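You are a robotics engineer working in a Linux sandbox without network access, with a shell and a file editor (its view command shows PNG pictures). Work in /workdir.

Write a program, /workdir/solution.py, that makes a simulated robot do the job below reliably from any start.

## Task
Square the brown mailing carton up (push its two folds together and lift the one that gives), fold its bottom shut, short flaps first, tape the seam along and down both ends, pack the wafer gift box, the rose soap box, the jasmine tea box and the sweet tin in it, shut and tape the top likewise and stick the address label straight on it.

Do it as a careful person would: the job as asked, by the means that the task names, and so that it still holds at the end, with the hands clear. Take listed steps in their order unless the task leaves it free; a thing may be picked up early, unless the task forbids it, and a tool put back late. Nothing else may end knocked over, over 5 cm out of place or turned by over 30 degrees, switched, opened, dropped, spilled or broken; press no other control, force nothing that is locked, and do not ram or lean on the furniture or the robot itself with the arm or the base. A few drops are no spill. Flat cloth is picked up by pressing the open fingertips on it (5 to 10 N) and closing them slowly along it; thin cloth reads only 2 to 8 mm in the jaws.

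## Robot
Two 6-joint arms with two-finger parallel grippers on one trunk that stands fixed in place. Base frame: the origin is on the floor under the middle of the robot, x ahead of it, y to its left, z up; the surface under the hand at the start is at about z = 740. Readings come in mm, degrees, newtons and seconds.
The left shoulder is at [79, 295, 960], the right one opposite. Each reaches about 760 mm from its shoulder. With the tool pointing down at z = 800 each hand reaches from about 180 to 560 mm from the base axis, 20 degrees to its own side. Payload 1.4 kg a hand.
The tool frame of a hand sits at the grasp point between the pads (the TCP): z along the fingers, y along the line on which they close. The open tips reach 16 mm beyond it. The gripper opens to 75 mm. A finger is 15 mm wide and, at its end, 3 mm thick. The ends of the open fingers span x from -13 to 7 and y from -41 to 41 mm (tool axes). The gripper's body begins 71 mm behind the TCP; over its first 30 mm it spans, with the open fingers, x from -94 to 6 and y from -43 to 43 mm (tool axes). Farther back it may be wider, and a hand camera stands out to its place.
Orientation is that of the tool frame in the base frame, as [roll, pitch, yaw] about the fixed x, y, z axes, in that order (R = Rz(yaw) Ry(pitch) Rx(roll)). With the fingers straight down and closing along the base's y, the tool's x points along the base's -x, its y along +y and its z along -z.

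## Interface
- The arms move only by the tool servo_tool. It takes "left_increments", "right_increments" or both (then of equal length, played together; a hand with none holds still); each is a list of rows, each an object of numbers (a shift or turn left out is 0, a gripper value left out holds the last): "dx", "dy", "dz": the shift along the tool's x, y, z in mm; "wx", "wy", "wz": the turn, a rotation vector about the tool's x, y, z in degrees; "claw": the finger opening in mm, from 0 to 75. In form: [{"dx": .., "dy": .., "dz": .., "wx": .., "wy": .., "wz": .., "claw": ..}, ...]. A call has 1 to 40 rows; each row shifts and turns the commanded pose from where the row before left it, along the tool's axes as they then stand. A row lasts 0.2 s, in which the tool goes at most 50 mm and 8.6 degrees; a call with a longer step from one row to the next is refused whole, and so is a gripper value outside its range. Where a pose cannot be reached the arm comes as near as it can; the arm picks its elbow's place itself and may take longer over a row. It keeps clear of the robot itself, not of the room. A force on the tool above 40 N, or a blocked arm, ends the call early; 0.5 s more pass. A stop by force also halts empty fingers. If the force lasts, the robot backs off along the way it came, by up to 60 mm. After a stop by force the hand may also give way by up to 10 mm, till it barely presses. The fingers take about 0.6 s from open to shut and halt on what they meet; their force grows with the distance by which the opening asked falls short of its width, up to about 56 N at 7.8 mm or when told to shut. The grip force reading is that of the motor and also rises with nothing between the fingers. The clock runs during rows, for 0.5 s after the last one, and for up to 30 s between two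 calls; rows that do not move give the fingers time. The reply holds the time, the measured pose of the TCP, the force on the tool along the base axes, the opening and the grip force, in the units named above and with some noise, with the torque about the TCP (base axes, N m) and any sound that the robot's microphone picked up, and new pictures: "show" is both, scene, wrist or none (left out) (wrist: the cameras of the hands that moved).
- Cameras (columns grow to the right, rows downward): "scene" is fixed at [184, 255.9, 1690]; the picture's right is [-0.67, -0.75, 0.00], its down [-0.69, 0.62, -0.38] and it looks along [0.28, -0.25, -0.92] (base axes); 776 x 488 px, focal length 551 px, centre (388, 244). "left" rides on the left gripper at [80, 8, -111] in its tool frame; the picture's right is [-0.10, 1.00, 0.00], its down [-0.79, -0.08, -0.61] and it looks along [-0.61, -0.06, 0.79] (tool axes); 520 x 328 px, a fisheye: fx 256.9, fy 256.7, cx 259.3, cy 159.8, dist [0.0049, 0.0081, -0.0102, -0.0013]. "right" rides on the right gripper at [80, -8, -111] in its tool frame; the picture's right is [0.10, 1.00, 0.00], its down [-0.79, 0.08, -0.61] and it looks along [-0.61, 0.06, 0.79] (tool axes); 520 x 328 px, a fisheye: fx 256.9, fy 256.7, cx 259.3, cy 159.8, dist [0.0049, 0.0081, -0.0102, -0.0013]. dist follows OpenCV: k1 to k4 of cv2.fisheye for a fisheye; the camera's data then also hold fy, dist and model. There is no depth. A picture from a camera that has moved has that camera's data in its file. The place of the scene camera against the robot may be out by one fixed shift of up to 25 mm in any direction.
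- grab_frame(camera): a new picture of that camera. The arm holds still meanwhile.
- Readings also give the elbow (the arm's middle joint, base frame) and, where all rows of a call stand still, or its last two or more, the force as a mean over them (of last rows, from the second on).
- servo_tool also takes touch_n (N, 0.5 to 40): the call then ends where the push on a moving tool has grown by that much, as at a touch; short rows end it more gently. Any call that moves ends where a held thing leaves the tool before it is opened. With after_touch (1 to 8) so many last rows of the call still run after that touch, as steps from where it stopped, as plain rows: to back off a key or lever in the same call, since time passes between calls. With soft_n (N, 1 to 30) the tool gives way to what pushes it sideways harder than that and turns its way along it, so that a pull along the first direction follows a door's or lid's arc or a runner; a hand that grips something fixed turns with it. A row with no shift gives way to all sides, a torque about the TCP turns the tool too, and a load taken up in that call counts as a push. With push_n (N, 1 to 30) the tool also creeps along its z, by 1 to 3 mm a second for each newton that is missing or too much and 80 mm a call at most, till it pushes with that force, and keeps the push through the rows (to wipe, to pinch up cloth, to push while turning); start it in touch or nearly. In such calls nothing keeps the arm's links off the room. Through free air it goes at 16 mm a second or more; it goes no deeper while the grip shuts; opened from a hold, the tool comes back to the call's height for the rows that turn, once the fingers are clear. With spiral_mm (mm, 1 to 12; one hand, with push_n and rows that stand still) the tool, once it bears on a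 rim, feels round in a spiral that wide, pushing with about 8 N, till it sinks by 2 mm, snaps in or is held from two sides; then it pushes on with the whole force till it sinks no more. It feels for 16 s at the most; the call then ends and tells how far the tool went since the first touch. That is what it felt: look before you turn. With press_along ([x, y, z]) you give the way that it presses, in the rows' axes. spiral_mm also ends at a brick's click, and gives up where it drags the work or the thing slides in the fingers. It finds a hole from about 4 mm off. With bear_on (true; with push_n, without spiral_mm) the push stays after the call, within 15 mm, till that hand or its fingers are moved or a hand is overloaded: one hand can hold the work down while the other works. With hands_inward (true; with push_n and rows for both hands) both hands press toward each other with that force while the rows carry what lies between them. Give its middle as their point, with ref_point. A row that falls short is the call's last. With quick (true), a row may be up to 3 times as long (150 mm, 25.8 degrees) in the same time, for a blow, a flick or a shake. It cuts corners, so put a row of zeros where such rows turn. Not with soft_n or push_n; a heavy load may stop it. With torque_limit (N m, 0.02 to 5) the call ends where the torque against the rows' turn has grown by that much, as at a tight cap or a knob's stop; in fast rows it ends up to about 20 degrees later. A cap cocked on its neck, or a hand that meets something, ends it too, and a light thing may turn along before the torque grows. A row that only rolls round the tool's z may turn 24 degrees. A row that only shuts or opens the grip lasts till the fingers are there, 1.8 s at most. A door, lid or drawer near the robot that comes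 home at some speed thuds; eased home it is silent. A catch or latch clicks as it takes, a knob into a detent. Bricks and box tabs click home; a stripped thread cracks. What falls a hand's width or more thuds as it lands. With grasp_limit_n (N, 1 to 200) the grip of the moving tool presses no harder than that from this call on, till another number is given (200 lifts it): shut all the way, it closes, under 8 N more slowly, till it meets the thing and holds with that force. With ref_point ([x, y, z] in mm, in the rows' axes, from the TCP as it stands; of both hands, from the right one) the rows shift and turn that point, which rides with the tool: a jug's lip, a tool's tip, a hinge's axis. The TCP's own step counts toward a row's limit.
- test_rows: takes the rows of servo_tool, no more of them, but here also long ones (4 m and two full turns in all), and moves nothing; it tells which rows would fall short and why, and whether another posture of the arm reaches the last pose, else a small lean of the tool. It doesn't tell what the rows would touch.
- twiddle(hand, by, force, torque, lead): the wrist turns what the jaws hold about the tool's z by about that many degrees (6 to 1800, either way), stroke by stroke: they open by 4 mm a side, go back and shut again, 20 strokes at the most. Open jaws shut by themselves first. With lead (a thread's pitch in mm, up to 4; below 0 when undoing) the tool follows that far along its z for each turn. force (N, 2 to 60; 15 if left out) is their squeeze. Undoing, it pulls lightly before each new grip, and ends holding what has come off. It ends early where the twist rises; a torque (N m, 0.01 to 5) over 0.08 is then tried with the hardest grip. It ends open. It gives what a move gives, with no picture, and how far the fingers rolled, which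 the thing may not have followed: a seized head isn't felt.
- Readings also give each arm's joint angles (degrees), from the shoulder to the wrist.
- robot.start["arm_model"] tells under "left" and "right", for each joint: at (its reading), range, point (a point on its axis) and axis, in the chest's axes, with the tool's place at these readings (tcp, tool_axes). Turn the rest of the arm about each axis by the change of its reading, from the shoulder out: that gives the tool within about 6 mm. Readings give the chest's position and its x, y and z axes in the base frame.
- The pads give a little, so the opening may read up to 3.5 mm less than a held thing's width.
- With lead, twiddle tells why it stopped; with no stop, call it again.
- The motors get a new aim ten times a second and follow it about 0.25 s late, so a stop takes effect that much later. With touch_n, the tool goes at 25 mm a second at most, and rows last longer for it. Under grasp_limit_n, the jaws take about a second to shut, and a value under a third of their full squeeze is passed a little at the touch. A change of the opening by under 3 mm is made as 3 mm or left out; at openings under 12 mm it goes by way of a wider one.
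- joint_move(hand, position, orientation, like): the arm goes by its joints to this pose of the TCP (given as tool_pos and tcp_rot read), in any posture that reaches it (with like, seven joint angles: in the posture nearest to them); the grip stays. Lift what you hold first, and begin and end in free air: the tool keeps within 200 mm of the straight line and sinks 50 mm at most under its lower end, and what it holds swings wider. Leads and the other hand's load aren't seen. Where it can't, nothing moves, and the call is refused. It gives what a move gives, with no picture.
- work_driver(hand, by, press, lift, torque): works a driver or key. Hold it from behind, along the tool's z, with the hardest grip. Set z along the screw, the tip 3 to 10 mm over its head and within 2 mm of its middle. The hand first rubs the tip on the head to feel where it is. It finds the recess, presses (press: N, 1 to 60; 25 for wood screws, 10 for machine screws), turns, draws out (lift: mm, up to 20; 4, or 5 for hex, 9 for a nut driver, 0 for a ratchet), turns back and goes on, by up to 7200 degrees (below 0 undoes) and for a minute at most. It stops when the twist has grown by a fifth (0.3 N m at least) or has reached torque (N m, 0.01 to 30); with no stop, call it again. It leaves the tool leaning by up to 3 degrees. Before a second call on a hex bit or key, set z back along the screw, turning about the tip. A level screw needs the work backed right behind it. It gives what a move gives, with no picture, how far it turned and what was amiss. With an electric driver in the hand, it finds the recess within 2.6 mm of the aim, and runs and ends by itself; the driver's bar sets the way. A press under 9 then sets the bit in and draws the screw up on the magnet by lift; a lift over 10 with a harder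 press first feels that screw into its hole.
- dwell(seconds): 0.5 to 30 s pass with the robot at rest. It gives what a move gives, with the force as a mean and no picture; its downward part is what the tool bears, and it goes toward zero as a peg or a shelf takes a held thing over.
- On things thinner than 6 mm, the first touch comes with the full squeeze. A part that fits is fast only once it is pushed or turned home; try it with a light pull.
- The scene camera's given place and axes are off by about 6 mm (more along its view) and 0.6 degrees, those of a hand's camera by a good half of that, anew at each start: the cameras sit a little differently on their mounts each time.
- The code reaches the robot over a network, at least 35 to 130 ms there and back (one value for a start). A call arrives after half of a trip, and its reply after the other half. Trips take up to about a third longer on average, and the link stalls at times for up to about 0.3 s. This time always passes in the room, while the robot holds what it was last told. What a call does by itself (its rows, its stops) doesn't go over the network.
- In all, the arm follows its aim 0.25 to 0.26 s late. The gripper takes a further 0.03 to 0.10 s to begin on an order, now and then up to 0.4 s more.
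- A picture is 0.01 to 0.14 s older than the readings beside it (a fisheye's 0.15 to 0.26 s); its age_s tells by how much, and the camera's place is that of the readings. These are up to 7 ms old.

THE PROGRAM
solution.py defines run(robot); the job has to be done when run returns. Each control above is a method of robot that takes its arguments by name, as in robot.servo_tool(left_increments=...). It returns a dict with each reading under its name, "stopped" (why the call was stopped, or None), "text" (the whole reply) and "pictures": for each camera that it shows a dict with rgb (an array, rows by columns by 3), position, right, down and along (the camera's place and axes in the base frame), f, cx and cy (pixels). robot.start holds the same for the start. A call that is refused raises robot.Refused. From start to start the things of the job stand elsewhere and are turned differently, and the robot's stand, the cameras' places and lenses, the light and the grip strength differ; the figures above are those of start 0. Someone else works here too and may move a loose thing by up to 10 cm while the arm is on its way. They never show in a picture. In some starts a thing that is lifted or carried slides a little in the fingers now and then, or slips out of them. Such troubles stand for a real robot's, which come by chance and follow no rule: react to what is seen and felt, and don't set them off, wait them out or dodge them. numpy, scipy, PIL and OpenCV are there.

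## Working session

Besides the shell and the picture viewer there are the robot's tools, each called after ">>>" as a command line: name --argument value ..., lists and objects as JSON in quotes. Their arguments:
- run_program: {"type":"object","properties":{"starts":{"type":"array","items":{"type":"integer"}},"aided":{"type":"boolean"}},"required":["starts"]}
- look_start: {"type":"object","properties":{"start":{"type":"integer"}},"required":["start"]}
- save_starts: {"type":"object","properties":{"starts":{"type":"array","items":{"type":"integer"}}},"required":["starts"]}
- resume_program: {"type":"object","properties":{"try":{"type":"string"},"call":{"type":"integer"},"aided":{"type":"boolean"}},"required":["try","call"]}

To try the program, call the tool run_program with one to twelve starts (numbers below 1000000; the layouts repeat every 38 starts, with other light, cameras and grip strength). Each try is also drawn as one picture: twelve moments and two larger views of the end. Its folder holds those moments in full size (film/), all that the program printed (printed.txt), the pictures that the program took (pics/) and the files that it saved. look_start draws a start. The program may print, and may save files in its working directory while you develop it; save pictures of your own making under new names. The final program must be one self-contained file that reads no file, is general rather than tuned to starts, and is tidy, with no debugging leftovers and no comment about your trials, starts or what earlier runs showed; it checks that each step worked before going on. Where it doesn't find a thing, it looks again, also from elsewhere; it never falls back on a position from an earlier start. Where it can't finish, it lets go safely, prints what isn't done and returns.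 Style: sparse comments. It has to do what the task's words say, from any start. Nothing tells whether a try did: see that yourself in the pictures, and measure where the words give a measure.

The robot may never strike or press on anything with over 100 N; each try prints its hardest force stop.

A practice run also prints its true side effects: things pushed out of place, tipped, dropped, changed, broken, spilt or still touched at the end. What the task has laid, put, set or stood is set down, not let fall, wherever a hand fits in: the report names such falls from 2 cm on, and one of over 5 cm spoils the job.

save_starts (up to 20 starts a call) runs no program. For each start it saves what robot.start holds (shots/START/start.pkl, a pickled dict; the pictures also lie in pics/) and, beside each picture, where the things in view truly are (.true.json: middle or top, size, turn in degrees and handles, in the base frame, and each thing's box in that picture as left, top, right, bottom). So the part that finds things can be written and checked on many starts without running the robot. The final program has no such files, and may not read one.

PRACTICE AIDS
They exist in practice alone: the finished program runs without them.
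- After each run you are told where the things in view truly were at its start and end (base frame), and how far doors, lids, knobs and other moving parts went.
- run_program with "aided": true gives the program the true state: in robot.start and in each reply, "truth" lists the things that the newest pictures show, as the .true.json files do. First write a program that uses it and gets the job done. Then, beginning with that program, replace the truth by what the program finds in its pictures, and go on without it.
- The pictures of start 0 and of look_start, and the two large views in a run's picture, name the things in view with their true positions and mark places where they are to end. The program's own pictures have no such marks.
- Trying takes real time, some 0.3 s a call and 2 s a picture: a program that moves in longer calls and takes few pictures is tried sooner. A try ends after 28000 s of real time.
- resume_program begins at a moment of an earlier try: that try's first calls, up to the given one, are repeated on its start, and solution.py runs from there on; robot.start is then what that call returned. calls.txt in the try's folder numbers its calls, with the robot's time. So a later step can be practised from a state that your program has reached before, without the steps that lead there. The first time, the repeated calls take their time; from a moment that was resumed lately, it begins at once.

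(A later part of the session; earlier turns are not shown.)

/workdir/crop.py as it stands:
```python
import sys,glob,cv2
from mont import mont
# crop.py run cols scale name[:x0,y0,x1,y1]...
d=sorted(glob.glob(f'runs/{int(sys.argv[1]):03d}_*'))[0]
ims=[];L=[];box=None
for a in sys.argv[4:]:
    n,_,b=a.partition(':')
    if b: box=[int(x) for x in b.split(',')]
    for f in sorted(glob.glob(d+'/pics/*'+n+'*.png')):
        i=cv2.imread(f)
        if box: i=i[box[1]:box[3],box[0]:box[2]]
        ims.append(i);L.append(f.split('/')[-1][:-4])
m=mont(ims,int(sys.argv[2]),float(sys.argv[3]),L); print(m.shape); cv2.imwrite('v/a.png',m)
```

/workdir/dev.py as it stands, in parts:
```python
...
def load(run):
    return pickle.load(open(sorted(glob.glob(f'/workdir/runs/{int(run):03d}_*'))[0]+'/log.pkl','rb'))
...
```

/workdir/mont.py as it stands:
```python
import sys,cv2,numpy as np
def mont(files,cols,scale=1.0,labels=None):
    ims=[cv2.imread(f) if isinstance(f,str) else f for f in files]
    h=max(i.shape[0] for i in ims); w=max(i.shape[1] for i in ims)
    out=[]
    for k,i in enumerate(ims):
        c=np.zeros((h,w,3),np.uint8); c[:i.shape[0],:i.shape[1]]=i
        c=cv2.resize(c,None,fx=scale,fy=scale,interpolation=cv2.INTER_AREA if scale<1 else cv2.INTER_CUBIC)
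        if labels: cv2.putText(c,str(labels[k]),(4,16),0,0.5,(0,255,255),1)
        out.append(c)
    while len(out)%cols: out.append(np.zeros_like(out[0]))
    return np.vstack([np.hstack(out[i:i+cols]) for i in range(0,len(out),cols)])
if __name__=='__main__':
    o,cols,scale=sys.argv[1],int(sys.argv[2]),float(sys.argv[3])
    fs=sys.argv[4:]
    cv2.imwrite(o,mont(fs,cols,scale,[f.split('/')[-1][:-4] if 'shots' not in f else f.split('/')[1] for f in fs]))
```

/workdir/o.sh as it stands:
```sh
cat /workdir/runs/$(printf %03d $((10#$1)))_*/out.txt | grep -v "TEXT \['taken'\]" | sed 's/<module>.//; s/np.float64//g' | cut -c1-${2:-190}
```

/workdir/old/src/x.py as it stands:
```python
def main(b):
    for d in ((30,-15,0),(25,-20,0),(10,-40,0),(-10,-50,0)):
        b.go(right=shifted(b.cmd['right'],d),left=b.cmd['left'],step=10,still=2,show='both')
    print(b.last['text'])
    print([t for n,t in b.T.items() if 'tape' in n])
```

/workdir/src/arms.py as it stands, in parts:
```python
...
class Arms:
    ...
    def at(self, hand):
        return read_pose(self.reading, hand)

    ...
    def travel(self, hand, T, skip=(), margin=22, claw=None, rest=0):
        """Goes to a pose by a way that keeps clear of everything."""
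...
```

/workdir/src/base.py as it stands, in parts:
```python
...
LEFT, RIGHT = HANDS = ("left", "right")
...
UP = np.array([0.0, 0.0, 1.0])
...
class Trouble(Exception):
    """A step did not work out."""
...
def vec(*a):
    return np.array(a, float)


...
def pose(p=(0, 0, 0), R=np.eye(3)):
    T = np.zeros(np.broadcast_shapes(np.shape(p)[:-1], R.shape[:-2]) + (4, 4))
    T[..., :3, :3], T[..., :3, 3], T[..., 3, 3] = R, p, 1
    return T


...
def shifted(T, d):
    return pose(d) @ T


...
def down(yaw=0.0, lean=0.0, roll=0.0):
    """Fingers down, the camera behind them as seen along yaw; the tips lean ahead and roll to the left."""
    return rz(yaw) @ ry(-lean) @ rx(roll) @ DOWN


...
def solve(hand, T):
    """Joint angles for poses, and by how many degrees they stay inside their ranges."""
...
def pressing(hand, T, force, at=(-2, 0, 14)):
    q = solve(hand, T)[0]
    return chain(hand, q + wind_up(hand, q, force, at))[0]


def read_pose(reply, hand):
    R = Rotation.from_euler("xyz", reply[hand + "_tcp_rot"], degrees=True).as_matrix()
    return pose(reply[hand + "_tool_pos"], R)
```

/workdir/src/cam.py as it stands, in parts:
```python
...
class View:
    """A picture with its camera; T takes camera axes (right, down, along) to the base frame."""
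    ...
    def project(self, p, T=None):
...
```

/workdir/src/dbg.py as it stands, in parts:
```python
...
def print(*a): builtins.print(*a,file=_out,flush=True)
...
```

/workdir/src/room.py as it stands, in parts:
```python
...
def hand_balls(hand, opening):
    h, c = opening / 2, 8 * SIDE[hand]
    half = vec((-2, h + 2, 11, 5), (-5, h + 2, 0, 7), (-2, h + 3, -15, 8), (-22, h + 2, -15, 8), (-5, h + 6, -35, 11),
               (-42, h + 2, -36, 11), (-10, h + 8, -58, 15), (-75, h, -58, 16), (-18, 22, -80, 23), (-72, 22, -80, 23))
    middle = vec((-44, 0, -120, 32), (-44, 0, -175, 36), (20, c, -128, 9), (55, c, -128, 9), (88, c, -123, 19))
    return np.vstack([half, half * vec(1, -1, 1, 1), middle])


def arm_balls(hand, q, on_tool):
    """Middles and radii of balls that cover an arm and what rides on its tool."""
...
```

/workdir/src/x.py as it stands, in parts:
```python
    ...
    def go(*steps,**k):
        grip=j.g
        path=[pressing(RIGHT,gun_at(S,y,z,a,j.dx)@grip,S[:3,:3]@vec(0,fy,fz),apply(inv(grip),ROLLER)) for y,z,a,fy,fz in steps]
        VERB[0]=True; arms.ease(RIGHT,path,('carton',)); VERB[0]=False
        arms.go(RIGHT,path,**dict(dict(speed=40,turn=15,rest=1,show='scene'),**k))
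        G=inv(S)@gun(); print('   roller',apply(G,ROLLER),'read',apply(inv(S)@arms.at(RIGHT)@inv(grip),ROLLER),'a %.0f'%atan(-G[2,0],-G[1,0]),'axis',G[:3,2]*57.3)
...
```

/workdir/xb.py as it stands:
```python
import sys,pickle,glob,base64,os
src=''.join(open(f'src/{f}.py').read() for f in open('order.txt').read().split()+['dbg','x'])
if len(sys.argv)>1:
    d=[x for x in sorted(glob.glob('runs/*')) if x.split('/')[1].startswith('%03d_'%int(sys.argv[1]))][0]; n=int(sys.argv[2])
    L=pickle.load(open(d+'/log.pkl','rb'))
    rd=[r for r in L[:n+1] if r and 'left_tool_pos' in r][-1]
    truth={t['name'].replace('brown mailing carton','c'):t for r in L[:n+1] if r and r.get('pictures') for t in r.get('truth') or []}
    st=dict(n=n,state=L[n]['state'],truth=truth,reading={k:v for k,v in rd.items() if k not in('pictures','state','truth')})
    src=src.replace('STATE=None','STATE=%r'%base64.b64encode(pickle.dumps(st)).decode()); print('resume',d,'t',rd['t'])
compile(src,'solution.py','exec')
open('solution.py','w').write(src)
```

View /workdir/v/a.png

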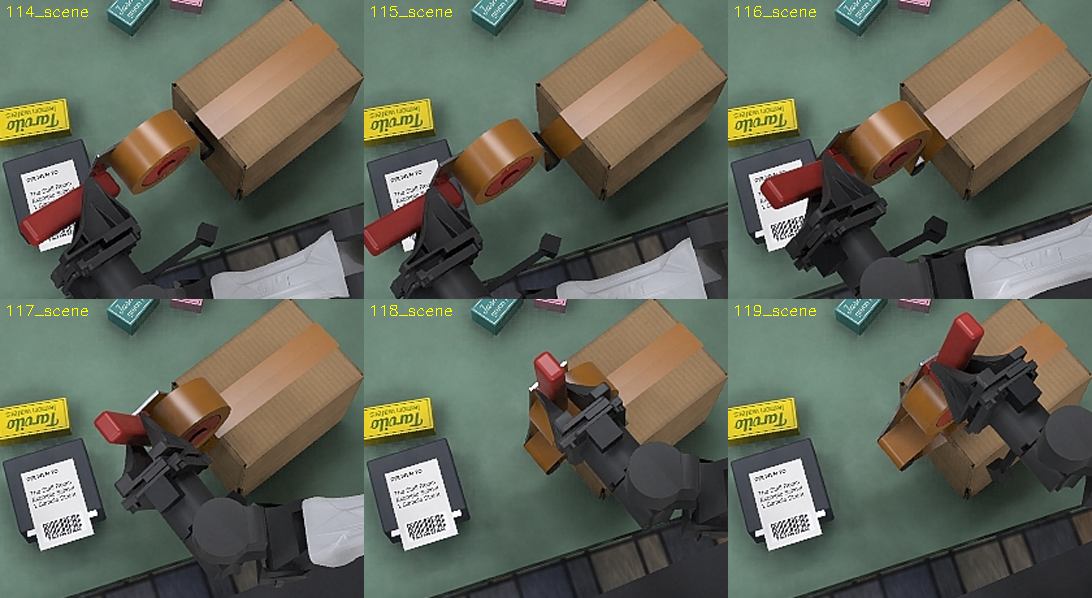

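```bash
cd /workdir
python3 - <<'E'
s=open('src/x.py').read()
i=s.index("    j.dx=6")
s=s[:i]+'''    j.dx=6
    go((150,128,25,0,0),(150,128,80,0,0),turn=35,speed=100)
    for y,z,a in ((153,120,80),(156,110,80),(160,95,80),(160,95,90),(175,70,90)):
        go((y,z,a,0,0))
        if 'snap' in arms.reading['text']: break
    else: raise Trouble("the tape is not cut")
    go((210,150,70,0,0),speed=100)
    go((190,230,70,0,0),(0,220,60,0,0),speed=150)
    go((0,193,60,0,0))
    for f in (1.5,2.5,3.5,4.5,5.5,7,9):
        go((0,193,60,0,-f),rest=3,show='scene' if f==9 else 'none')
        if 'rip' in arms.reading['text']: break
    go((20,193,60,0,-f))
    go((60,230,60,0,0))
'''
open('src/x.py','w').write(s)
E
python3 xb.py 40 81 && python3 dry.py 35 | grep -v roller | tail -3
```

```text
resume runs/040_start35 t 180.2
=== end at call 99

['#99 <module>/dry r t 212.4 [ 374   49 1170] e [ 4 -4  9] F [-1.1 -2.9 -3.1] op 21.8']
```

>>> resume_program --try "040_start35" --call 81 --aided true

```text
start 35: the program ran to its end; ended at 199 s after 10 calls; force stops 0; side effects: pc gun is still touched; picture: runs/042_start35/film.png
truly, at the start (base frame, mm): wafer gift box middle [528.0, 251.0, 757.0], turned 78.0 degrees; brown mailing carton inside top [383.0, 0.0, 818.0], turned -94.0 degrees; rose soap box middle [658.0, -63.0, 755.0], turned 145.0 degrees; jasmine tea box middle [656.0, 37.0, 759.0], turned -59.0 degrees; sweet tin middle [623.0, -199.0, 757.0], turned 97.0 degrees; address label middle [377.0, 256.0, 815.0], turned -94.0 degrees; brown mailing carton back bottom flap middle [328.0, -146.0, 751.0], turned to 0.0 degrees (shut 90.0, open 0.0); brown mailing carton back wall middle [416.0, -153.0, 751.0], turned to 178.0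 degrees (shut 90.0, open 0.0); brown mailing carton front bottom flap middle [339.0, 3.0, 742.0], turned to 0.0 degrees (shut 90.0, open 0.0); brown mailing carton left bottom flap middle [345.0, 33.0, 748.0], turned to 0.0 degrees (shut 90.0, open 0.0); brown mailing carton left wall middle [430.0, 27.0, 748.0], turned to 2.0 degrees (shut 90.0, open 0.0); label feeder middle [403.0, 254.0, 777.0], turned -94.0 degrees; brown mailing carton back top flap middle [505.0, -160.0, 751.0], turned to 0.0 degrees (shut 90.0, open 0.0); brown mailing carton front top flap middle [516.0, -10.0, 742.0], turned to 0.0 degrees (shut 90.0, open 0.0); brown mailing carton left top flap middle [515.0, 20.0, 748.0], turned to 0.0 degrees (shut 90.0, open 0.0); red tape gun middle [411.0, -414.0, 769.0], turned 6.0 degrees
truly, at the end (base frame, mm): brown mailing carton middle [334.0, -108.0, 866.0], turned -73.0 degrees; wafer gift box middle [528.0, 251.0, 757.0], turned 78.0 degrees; brown mailing carton inside top [408.0, -86.0, 911.0], turned -73.0 degrees; rose soap box middle [658.0, -63.0, 755.0], turned 145.0 degrees; jasmine tea box middle [656.0, 37.0, 759.0], turned -59.0 degrees; sweet tin middle [623.0, -199.0, 757.0], turned 97.0 degrees; address label middle [377.0, 256.0, 815.0], turned -94.0 degrees; red tape gun middle [382.0, 14.0, 1121.0], turned -73.0 degrees; brown mailing carton back bottom flap middle [444.0, -74.0, 917.0], turned to 90.3 degrees (shut 90.0, open 0.0); brown mailing carton front bottom flap middle [371.0, -97.0, 917.0], turned to 90.3 degrees (shut 90.0, open 0.0); brown mailing carton left wall middle [377.0, 17.0, 866.0], turned to 90.2 degrees (shut 90.0, open 0.0); label feeder middle [403.0, 254.0, 777.0], turned -94.0 degrees; brown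 mailing carton right bottom flap middle [427.0, -151.0, 913.0], turned to 90.1 degrees (shut 90.0, open 0.0); brown mailing carton back wall middle [481.0, -63.0, 866.0], turned to 89.8 degrees (shut 90.0, open 0.0); brown mailing carton left top flap middle [377.0, 16.0, 782.0], turned to 1.2 degrees (shut 90.0, open 0.0); brown mailing carton back top flap middle [481.0, -63.0, 778.0], turned to 0.7 degrees (shut 90.0, open 0.0)
truly, parts that move: brown mailing carton back bottom flap turns from 90 (shut) to 0 (open) degrees: 0 at the start, 0 to 90.3 on the way, 90.3 at the end; brown mailing carton back wall turns from 90 (shut) to 0 (open) degrees: 178 at the start, 89.8 to 178 on the way, 89.8 at the end; brown mailing carton front bottom flap turns from 90 (shut) to 0 (open) degrees: 0 at the start, 0 to 90.3 on the way, 90.3 at the end; brown mailing carton left bottom flap turns from 90 (shut) to 0 (open) degrees: 0 at the start, 0 to 90.3 on the way, 90.1 at the end; brown mailing carton left wall turns from 90 (shut) to 0 (open) degrees: 2 at the start, 2 to 90.2 on the way, 90.2 at the end; brown mailing carton back top flap turns from 90 (shut) to 0 (open) degrees: 0 at the start, 0 to 0.7 on the way, 0.7 at the end; brown mailing carton front top flap turns from 90 (shut) to 0 (open) degrees: 0 at the start, 0 to 0 on the way, 0 at the end; brown mailing carton left top flap turns from 90 (shut) to 0 (open) degrees: 0 at the start, 0 to 1.2 on the way, 1.2 at the end
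```

```bash
cd /workdir && ./o.sh 42 190 | grep -v "ease"; python3 crop.py 42 4 1 scene:250,170,530,420
```

```text
    T bbf=90 btf=0 bw=89 fbf=90 lbf=90 ltf=1 lw=90 c [329 -94 866] -74.0 90; c inside [403 -72 911] -74.0 ; red tape [342 150 970] -73.0 91;
#82 _run_code/r t 183.5 [ 365   74 1074] e [1 1 4] F [-0.1  1.2 -4.3] op 21.8
    T bbf=90 btf=0 bw=89 fbf=90 ltf=1 lw=90 rbf=90 c [329 -94 866] -74.0 90; c inside [403 -72 911] -74.0 ; red tape [ 371   50 1019] -73.0 90;
   roller [  4.  149.4 131.2] read [  9.6 152.7 132.2] a 81 axis [-57.3   0.2  -0.1]
#83 _run_code/r t 184.8 [ 364   74 1070] e [ 1 -1  8] F [-0.2  0.3 -3.4] op 21.8
    T bbf=90 btf=0 bw=89 fbf=90 ltf=1 lw=90 rbf=90 c [329 -94 866] -74.0 90; c inside [403 -72 911] -74.0 ; red tape [ 371   50 1015] -71.0 91;
   roller [  7.5 148.4 127. ] read [  9.7 154.6 128.5] a 80 axis [-57.2   3.   -1. ]
#84 _run_code/r t 186.0 [ 365   79 1066] e [ 2  1 15] F [ 0.   0.6 -2.1] op 21.8
    T bbf=90 btf=0 bw=89 fbf=90 ltf=1 lw=90 rbf=90 c [329 -94 866] -74.0 90; c inside [403 -72 911] -74.0 ; red tape [ 373   56 1011] -65.0 91;
   roller [ 10.4 157.6 123.8] read [ 14.7 162.9 124.9] a 82 axis [-57.3   0.4  -1.1]
#85 _run_code/r t 187.5 [ 363   85 1050] e [ 1  3 14] F [ 0.1  1.4 -2.8] op 21.8
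  TEXT ['heard: snap']
    T bbf=90 bw=89 fbf=90 lbf=90 ltf=1 lw=90 rbf=90 c [ 334 -108  866] -73.0 90; c inside [408 -86 911] -73.0 ; red tape [371  62 995] -63.0 92;
   roller [ 12.5 163.4 107.7] read [ 15.  169.4 109.3] a 82 axis [-57.3   1.1  -1.9]
#86 _run_code/r t 189.4 [ 339  164 1092] e [1 0 3] F [-0.7 -1.2 -3.9] op 21.8
    T bbf=90 bw=89 fbf=90 lbf=90 ltf=1 lw=90 rbf=90 c [ 334 -108  866] -73.0 90; c inside [408 -86 911] -73.0 ; red tape [ 349  133 1042] -73.0 90;
   roller [  5.8 209.3 151.8] read [  9.2 213.2 152.8] a 71 axis [-57.3  -0.9  -0. ]
#87 _run_code/r t 192.0 [ 388   -4 1152] e [1 0 2] F [-1.  -0.3 -4.2] op 21.8
    T bbf=90 btf=0 bw=89 fbf=90 lbf=90 ltf=1 lw=90 rbf=90 c [ 334 -108  866] -73.0 90; red tape [ 397  -42 1111] -74.0 90;
   roller [  2.8   1.3 223. ] read [  7.8   1.6 221.1] a 60 axis [-57.3   0.2  -0. ]
#88 _run_code/r t 193.7 [ 387   -6 1129] e [ 0 -1  5] F [-1.1  1.1 -3.9] op 21.8
    T bbf=90 btf=0 bw=89 fbf=90 lbf=90 ltf=1 lw=90 rbf=90 c [ 334 -108  866] -73.0 90; red tape [ 396  -43 1087] -74.0 90;
   roller [  1.6   1.7 198.8] read [  7.5   1.9 197.3] a 61 axis [-57.3   0.    0. ]
#89 _run_code/r t 195.4 [ 386   -5 1121] e [-1  0  7] F [ 0.   0.1 -3.2] op 21.8
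   roller [  1.6   1.7 198.8] read [  3.8   0.3 190.4] a 61 axis [-57.3   0.    0. ]
#90 _run_code/r t 196.8 [ 380   13 1119] e [-1 -1  5] F [ 0.6 -1.8 -3.7] op 21.8
  TEXT ['heard: rip']
    T bbf=90 btf=0 bw=89 fbf=90 lbf=90 ltf=1 lw=90 rbf=90 c [ 334 -108  866] -73.0 90; red tape [ 391  -27 1078] -75.0 89;
   roller [ -1.1  15.5 190.3] read [  3.6  18.5 188.6] a 60 axis [-57.3   0.1   0.9]
#91 _run_code/r t 199.3 [ 370   52 1164] e [0 0 3] F [-0.2 -0.7 -4.5] op 21.8
    T bbf=90 btf=0 bw=89 fbf=90 ltf=1 lw=90 rbf=90 c [ 334 -108  866] -73.0 90; c inside [408 -86 911] -73.0 ; red tape [ 382   14 1121] -73.0 91;
   roller [  6.4  60.  232.9] read [  8.5  62.8 231.9] a 61 axis [-57.3   0.4  -0.9]
=== end at call 91
(750, 1120, 3)
```

View /workdir/v/a.png

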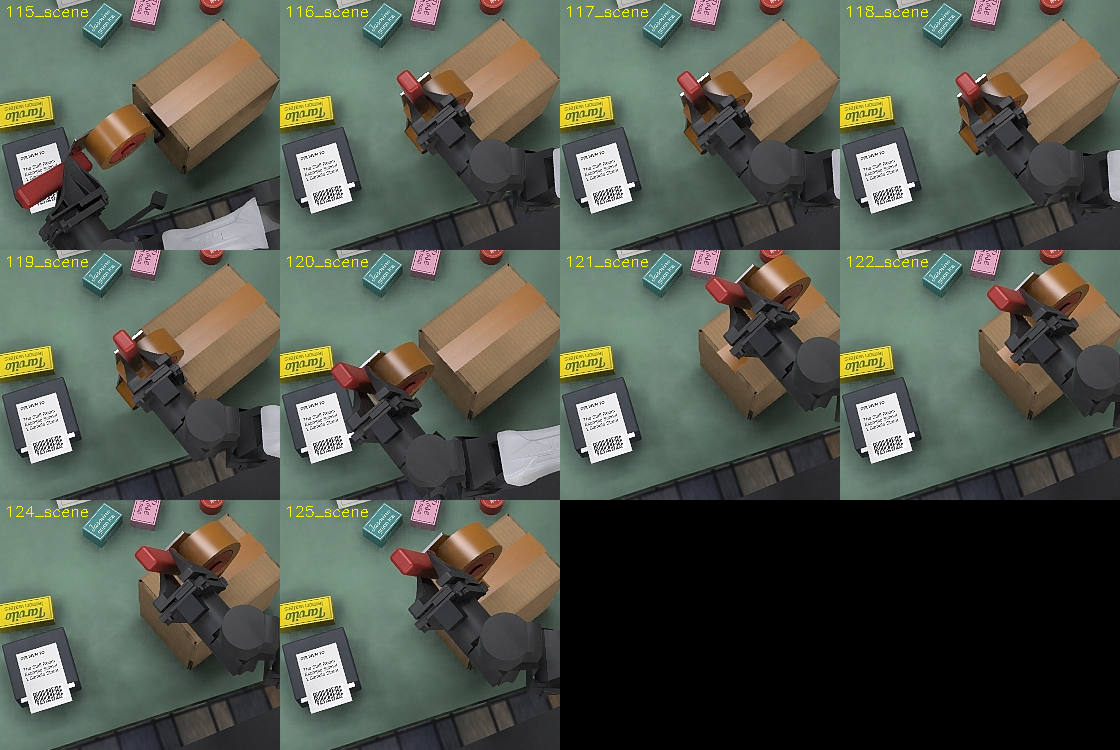

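```bash
cd /workdir
cat > ov.py <<'E'
from dev import *
ims=[]
for run,n in ((40,78),(40,70),(37,50),(38,67)):
    L=load(run); r=L[n]; v=View(r['pictures']['scene'])
    im=v.rgb[...,::-1].copy()
    for h in HANDS:
        q=solve(h,read_pose(r,h))[0]
        P,R=arm_balls(h,q,hand_balls(h,r[h+'_opening']))
        px=v.project(P); d=(P-v.T[:3,3])@v.T[:3,2]
        for p,rr,dd in zip(px,R,d): cv2.circle(im,tuple(np.int_(p)),int(rr*v.f[0]/dd),(0,255,255),1)
    ims.append(im[90:,200:])
cv2.imwrite('v/a.png',mont(ims,2,1,['']*4))
print(load(42)[85]['text']); print(load(42)[85].keys())
E
python3 ov.py
```

```text
t: 187.5
left_tool_pos: [331.6, 468.7, 998.3]
left_tcp_rot: [-179.9, 19.6, -160.5]
left_contact_force: [-0.3, -0.4, -0.5]
left_torque: [0.02, -0.03, -0.03]
left_opening: 31.6
left_gripper_force: 0.0
left_joint angles: [-32.5, 2.2, 0.0, 98.0, 60.7, 85.7, -12.2]
left_elbow: [85.1, 316.1, 1224.1]
right_tool_pos: [363.1, 85.1, 1050.4]
right_tcp_rot: [-79.1, 84.3, -63.3]
right_contact_force: [0.1, 1.4, -2.8]
right_torque: [0.12, 0.1, -0.01]
right_opening: 21.8
right_gripper_force: 57.8
right_joint angles: [67.7, 13.2, 0.0, 121.1, -46.0, 141.9, -7.0]
right_elbow: [89.9, -225.9, 1216.9]
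right joints allow a turn about the tool's z of: [120.0, -110.0]
chest position: [0.0, -0.0, 960.2]
chest axes: [[1.0, 0.0, 0.0], [0.0, 1.0, 0.0], [0.0, 0.0, 1.0]]
heard: snap
dict_keys(['stopped', 'text', 't', 'left_tool_pos', 'left_tcp_rot', 'left_contact_force', 'left_torque', 'left_opening', 'left_gripper_force', 'left_joint angles', 'left_elbow', 'right_tool_pos', 'right_tcp_rot', 'right_contact_force', 'right_torque', 'right_opening', 'right_gripper_force', 'right_joint angles', 'right_elbow', "right joints allow a turn about the tool's z of", 'chest position', 'chest axes', 'heard', 'truth', 'pictures', 'state'])
```

View /workdir/v/a.png

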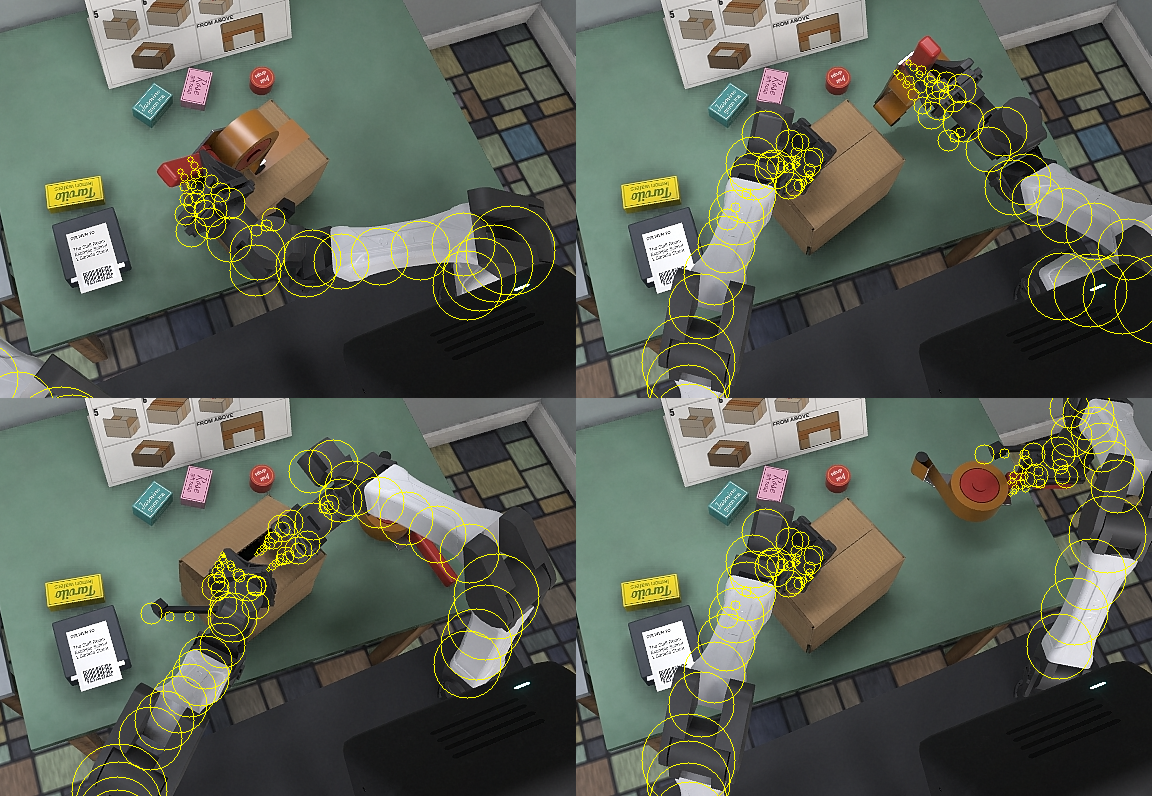

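```bash
cd /workdir && python3 - <<'E'
from dev import *
for run,ns in ((39,range(70,77)),(40,range(70,76))):
    L=load(run)
    for n in ns:
        r=L[n]; print(run,n,r['left_tool_pos'],r.get('left_mean force') or r['left_contact_force'],r.get('right_mean force'),r['right_torque'],r.get('heard'))
L=load(42)
for n in range(87,92):
    r=L[n]; print(n,r['right_contact_force'],r['right_torque'],r.get('heard'))
E
```

```text
39 70 [397.6, -27.6, 941.0] [0.4, -0.27, 13.14] [0.55, -0.15, -3.61] [0.16, 0.13, -0.01] None
39 71 [397.6, -27.6, 941.0] [0.07, 0.11, 13.07] [-0.03, -0.87, -6.0] [0.14, 0.0, 0.01] None
39 72 [397.5, -27.7, 941.0] [0.15, -0.22, 12.89] [0.23, -4.24, -4.11] [-0.7, -0.19, -0.09] rip
39 73 [397.5, -27.7, 941.0] [0.02, -0.39, 12.57] [1.2, -4.61, -6.04] [-0.68, -0.12, -0.11] rip
39 74 [397.7, -28.0, 940.9] [0.14, 0.14, 12.7] [-0.41, 0.06, -5.72] [0.09, 0.04, -0.02] rip
39 75 [397.7, -28.0, 940.9] [0.1, -0.09, 13.16] [-0.38, -1.34, -0.37] [0.21, -0.14, -0.04] rip
39 76 [397.7, -28.0, 940.9] [0.07, -0.12, 13.08] [0.87, -4.4, -3.21] [-0.27, -0.19, 0.04] snap
40 70 [397.6, -27.6, 941.0] [0.4, -0.27, 13.14] [0.55, -0.15, -3.61] [0.16, 0.13, -0.01] None
40 71 [397.6, -27.6, 941.0] [-0.4, -0.1, 12.7] None [0.15, 0.03, 0.01] None
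40 72 [397.6, -27.6, 941.0] [0.24, -0.2, 13.13] [0.95, -4.05, -4.06] [-0.39, -0.08, 0.03] None
40 73 [397.5, -27.7, 941.0] [0.5, -0.4, 13.0] None [0.1, 0.01, 0.04] None
40 74 [397.6, -27.6, 941.0] [-0.5, 0.0, 13.5] None [0.15, -0.02, 0.05] None
40 75 [397.5, -27.6, 940.9] [0.0, -0.7, 12.9] None [-0.37, 0.03, -0.02] rip, rip, rip
87 [-1.0, -0.3, -4.2] [0.31, 0.06, 0.01] None
88 [-1.1, 1.1, -3.9] [0.25, 0.05, -0.03] None
89 [-0.2, -0.6, -4.1] [0.2, 0.04, -0.05] None
90 [0.6, -1.8, -3.7] [0.21, 0.06, 0.02] rip
91 [-0.2, -0.7, -4.5] [0.25, 0.02, 0.01] None
```

```bash
cd /workdir
python3 - <<'E'
s=open('src/x.py').read()
i=s.index("    CAML=")
s=s[:i]+'''    heard=lambda w: w in (arms.reading.get('heard') or '')
    L=arms.at(LEFT)
    arms.go(LEFT,pressing(LEFT,L,-20*UP),speed=50)
    go((-126,122,86,0,0))
    z=122
    for f in (2.5,3.2,3.9,4.6,5.3,6,7):
        z+=2
        go((-121,z,86,f,0))
        if heard('rip'): break
    for df in (0,0,1.5,2.5):
        z+=8
        go((-121,z,85,f-df,0))
    go((-124,170,82,0,0),(-124,196,80,0,0),(-100,197,76,0.5,0))
    go((-98,190,74,1,-4),(-68,190,66,1,-6))
    arms.go(LEFT,[L,shifted(L,S[:3,:3]@vec(0,70,40))],speed=100)
    arms.travel(LEFT,pose((330,470,1000),down(20,20)))
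    go((-40,190,30,1,-5))
    go((-40,203,30,0,0),(15,203,30,0,0))
    go((15,190,30,0,-5),(40,190,30,1,-5))
    for y,z in ((60,210),(80,225),(95,240),(110,255),(130,275),(160,305)):
        go((y,z,30,0,0))
        if heard('snap'): break
'''
open('src/x.py','w').write(s)
E
python3 xb.py 38 70 && python3 dry.py 35 | grep -v roller | tail -3
```

```text
resume runs/038_start35 t 147.8
=== end at call 96

['#96 <module>/dry r t 196.4 [ 329  227 1174] e [15 -7  1] F [ 0.9 -0.1 -3.9] op 21.8']
```

>>> resume_program --try "038_start35" --call 70 --aided true

```text
start 35: the program ran to its end; ended at 191 s after 21 calls; force stops 0; side effects: pc gun is still touched; picture: runs/043_start35/film.png
truly, at the start (base frame, mm): wafer gift box middle [528.0, 251.0, 757.0], turned 78.0 degrees; brown mailing carton inside top [383.0, 0.0, 818.0], turned -94.0 degrees; rose soap box middle [658.0, -63.0, 755.0], turned 145.0 degrees; jasmine tea box middle [656.0, 37.0, 759.0], turned -59.0 degrees; sweet tin middle [623.0, -199.0, 757.0], turned 97.0 degrees; address label middle [377.0, 256.0, 815.0], turned -94.0 degrees; brown mailing carton back bottom flap middle [328.0, -146.0, 751.0], turned to 0.0 degrees (shut 90.0, open 0.0); brown mailing carton back wall middle [416.0, -153.0, 751.0], turned to 178.0 degrees (shut 90.0, open 0.0); brown mailing carton front bottom flap middle [339.0, 3.0, 742.0], turned to 0.0 degrees (shut 90.0, open 0.0); brown mailing carton left bottom flap middle [345.0, 33.0, 748.0], turned to 0.0 degrees (shut 90.0, open 0.0); brown mailing carton left wall middle [430.0, 27.0, 748.0], turned to 2.0 degrees (shut 90.0, open 0.0); label feeder middle [403.0, 254.0, 777.0], turned -94.0 degrees; brown mailing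 carton back top flap middle [505.0, -160.0, 751.0], turned to 0.0 degrees (shut 90.0, open 0.0); brown mailing carton front top flap middle [516.0, -10.0, 742.0], turned to 0.0 degrees (shut 90.0, open 0.0); brown mailing carton left top flap middle [515.0, 20.0, 748.0], turned to 0.0 degrees (shut 90.0, open 0.0); red tape gun middle [411.0, -414.0, 769.0], turned 6.0 degrees
truly, at the end (base frame, mm): brown mailing carton middle [328.0, -90.0, 866.0], turned -74.0 degrees; wafer gift box middle [528.0, 251.0, 757.0], turned 78.0 degrees; brown mailing carton inside top [402.0, -69.0, 911.0], turned -74.0 degrees; rose soap box middle [658.0, -63.0, 755.0], turned 145.0 degrees; jasmine tea box middle [656.0, 37.0, 759.0], turned -59.0 degrees; sweet tin middle [623.0, -199.0, 757.0], turned 97.0 degrees; address label middle [377.0, 256.0, 815.0], turned -94.0 degrees; red tape gun middle [346.0, 133.0, 1109.0], turned -72.0 degrees; brown mailing carton left bottom flap middle [383.0, -3.0, 913.0], turned to 90.2 degrees (shut 90.0, open 0.0); brown mailing carton left wall middle [372.0, 34.0, 866.0], turned to 90.2 degrees (shut 90.0, open 0.0); label feeder middle [403.0, 254.0, 777.0], turned -94.0 degrees; brown mailing carton back bottom flap middle [439.0, -57.0, 917.0], turned to 90.3 degrees (shut 90.0, open 0.0); brown mailing carton front bottom flap middle [365.0, -80.0, 917.0], turned to 90.3 degrees (shut 90.0, open 0.0); brown mailing carton back wall middle [476.0, -47.0, 866.0], turned to 89.8 degrees (shut 90.0, open 0.0); brown mailing carton left top flap middle [372.0, 33.0, 782.0], turned to 1.2 degrees (shut 90.0, open 0.0); brown mailing carton right bottom flap middle [421.0, -135.0, 913.0], turned to 90.3 degrees (shut 90.0, open 0.0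)
truly, parts that move: brown mailing carton back bottom flap turns from 90 (shut) to 0 (open) degrees: 0 at the start, 0 to 90.3 on the way, 90.3 at the end; brown mailing carton back wall turns from 90 (shut) to 0 (open) degrees: 178 at the start, 89.8 to 178 on the way, 89.8 at the end; brown mailing carton front bottom flap turns from 90 (shut) to 0 (open) degrees: 0 at the start, 0 to 90.3 on the way, 90.3 at the end; brown mailing carton left bottom flap turns from 90 (shut) to 0 (open) degrees: 0 at the start, 0 to 90.3 on the way, 90.2 at the end; brown mailing carton left wall turns from 90 (shut) to 0 (open) degrees: 2 at the start, 2 to 90.2 on the way, 90.2 at the end; brown mailing carton back top flap turns from 90 (shut) to 0 (open) degrees: 0 at the start, 0 to 0.7 on the way, 0.7 at the end; brown mailing carton front top flap turns from 90 (shut) to 0 (open) degrees: 0 at the start, 0 to 0 on the way, 0 at the end; brown mailing carton left top flap turns from 90 (shut) to 0 (open) degrees: 0 at the start, 0 to 1.2 on the way, 1.2 at the end
```

```bash
cd /workdir && ./o.sh 43 190 | grep -v "ease" | sed 's/bbf.*c \[/c [/; s/; red tape.*//; s/axis.*//; s/op 21.8//' | paste -sd' ' | sed 's/#/\n#/g' | tr -s ' '; ls runs/043*/pics | grep png | tail -12
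```

```text
 T c [328 -91 866] -74.0 90; c inside [402 -69 911] -74.0 
#71 _run_code/l t 149.6 [395 -24 937] e [ 65 -66 95] F [ 0.9 -1.1 20.3] op 31.4 
#72 _run_code/r t 151.1 [ 444 -208 1062] e [2 0 0] F [ 0.5 0.4 -5.2] T c [328 -91 866] -74.0 90; c inside [402 -69 911] -74.0 roller [ 3.5 -130. 121.7] read [ 1.1 -126.8 122.3] a 85 
#73 _run_code/r t 152.6 [ 441 -201 1065] e [ 4 -11 2] F [ 1.1 -1.3 -6.6] T c [328 -91 866] -74.0 90; c inside [402 -69 911] -74.0 roller [ 2.9 -118.9 124.7] read [ -0.1 -115.7 125.3] a 86 
#74 _run_code/r t 153.7 [ 441 -200 1065] e [ 5 -15 0] F [-0.3 -3.4 -6.4] T c [328 -91 866] -74.0 90; c inside [402 -69 911] -74.0 roller [ 3. -120.3 125.3] read [ -0.7 -115.1 125.7] a 86 
#75 _run_code/r t 154.7 [ 441 -200 1066] e [ 7 -18 -1] F [ 1.1 -2.3 -4.3] T c [328 -91 866] -74.0 90; c inside [402 -69 911] -74.0 roller [ -0.4 -120.2 125.3] read [ -1. -114.2 126.6] a 86 
#76 _run_code/r t 155.8 [ 441 -199 1068] e [ 8 -21 -1] F [ 2. -3.3 -4.9] TEXT ['heard: rip'] T c [328 -91 866] -74.0 90; c inside [402 -69 911] -74.0 roller [ -0.7 -120.2 127.3] read [ -1.5 -113.6 128.2] a 86 
#77 _run_code/r t 157.1 [ 440 -196 1076] e [ 8 -21 -2] F [ 1.7 -4.1 -5.4] T c [328 -91 866] -74.0 90; c inside [402 -69 911] -74.0 roller [ -0.3 -121.2 134.4] read [ -1.6 -112.8 135.8] a 85 
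#78 _run_code/r t 158.4 [ 440 -196 1084] e [ 8 -22 -2] F [ 0.9 -4.3 -5.7] TEXT ['heard: rip'] T c [328 -90 866] -74.0 90; c inside [402 -69 911] -74.0 roller [ -1.6 -121.6 142.3] read [ -1.8 -113.1 143.6] a 84 
#79 _run_code/r t 159.6 [ 439 -196 1093] e [ 5 -13 0] F [ 0.3 -1.8 -5.1] T c [328 -90 866] -74.0 90; c inside [402 -69 911] -74.0 roller [ -0.6 -122. 152. ] read [ -1.4 -114.3 153.2] a 84 
#80 _run_code/r t 160.9 [ 440 -195 1102] e [ 4 -7 0] F [ 1.1 -1. -5.5] T c [328 -90 866] -74.0 90; c inside [402 -69 911] -74.0 roller [ -0.8 -119.3 160.4] read [ -0.7 -114.7 161.4] a 85 
#81 _run_code/r t 164.4 [ 424 -145 1140] e [-1 1 2] F [-0.7 -0.9 -3.5] T c [328 -90 866] -74.0 90; c inside [402 -69 911] -74.0 roller [ 1.2 -93.6 199.6] read [ -0.2 -91.7 199.9] a 76 
#82 _run_code/r t 168.3 [ 406 -85 1123] e [ 5 -3 44] F [-0.5 -1.5 1.7] TEXT ['heard: rip'] T c [328 -90 866] -74.0 90; c inside [402 -69 911] -74.0 roller [ 1.9 -71.1 190.5] read [ -2.6 -65.5 188. ] a 65 
#83 _run_code/l t 171.4 [380 39 979] e [ 2 -1 -2] F [ 1.9 -1.4 -0.1] op 31.6 
#84 travel l t 174.6 [331 470 999] e [ 1 0 -1] F [1.4 0.9 1.6] op 31.6 
#85 _run_code/r t 179.1 [ 369 44 1058] e [ 2 -4 17] F [ 0. -2.1 -1.1] TEXT ['heard: rip, rip'] T c [328 -90 866] -74.0 90; c inside [402 -69 911] -74.0 roller [ 9.2 -35.3 190.1] read [ -0.2 -33.4 185.7] a 30 
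#86 _run_code/r t 182.2 [ 355 94 1073] e [ 1 -1 2] F [-0.3 -0.9 -4.4] T c [328 -90 866] -74.0 90; c inside [402 -69 911] -74.0 roller [ 8.8 13.9 207.4] read [ 0.2 15. 203.8] a 28 
#87 _run_code/r t 184.6 [ 347 120 1059] e [ 3 -5 17] F [ 0.7 -1.1 0. ] TEXT ['heard: snap, rip'] T c [328 -90 866] -74.0 90; c inside [402 -69 911] -74.0 roller [ 10.7 43. 190.6] read [ 2.1 46.2 186.2] a 29 
#88 _run_code/r t 186.5 [ 343 137 1081] e [ 1 -1 3] F [-0.2 -1.6 -4. ] T c [328 -90 866] -74.0 90; c inside [402 -69 911] -74.0 roller [ 8.1 59.9 214.3] read [ -0. 60.8 210.8] a 28 
#89 _run_code/r t 188.2 [ 336 156 1096] e [ 0 -1 4] F [ 0.4 -1.5 -3.8] T c [328 -90 866] -74.0 90; c inside [402 -69 911] -74.0 roller [ 6.7 81.2 227.3] read [ -1.1 81.5 225.4] a 29 
#90 _run_code/r t 189.7 [ 332 170 1111] e [ 1 -2 4] F [-0.6 -2.7 -4.7] T c [328 -90 866] -74.0 90; c inside [402 -69 911] -74.0 roller [ 8.3 95.4 242.4] read [ -0.3 95.6 240.4] a 29 
#91 _run_code/r t 191.2 [ 329 184 1126] e [ 1 -2 3] F [ 0. -2.4 -4.6] TEXT ['heard: snap'] T c [328 -90 866] -74.0 90; c inside [402 -69 911] -74.0 roller [ 7.8 110. 256.3] read [ 0.2 110.8 254.8] a 29 === end at call 91
107_scene.png
108_scene.png
109_scene.png
110_scene.png
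111_scene.png
114_scene.png
115_scene.png
116_scene.png
117_scene.png
118_scene.png
119_scene.png
120_scene.png
```

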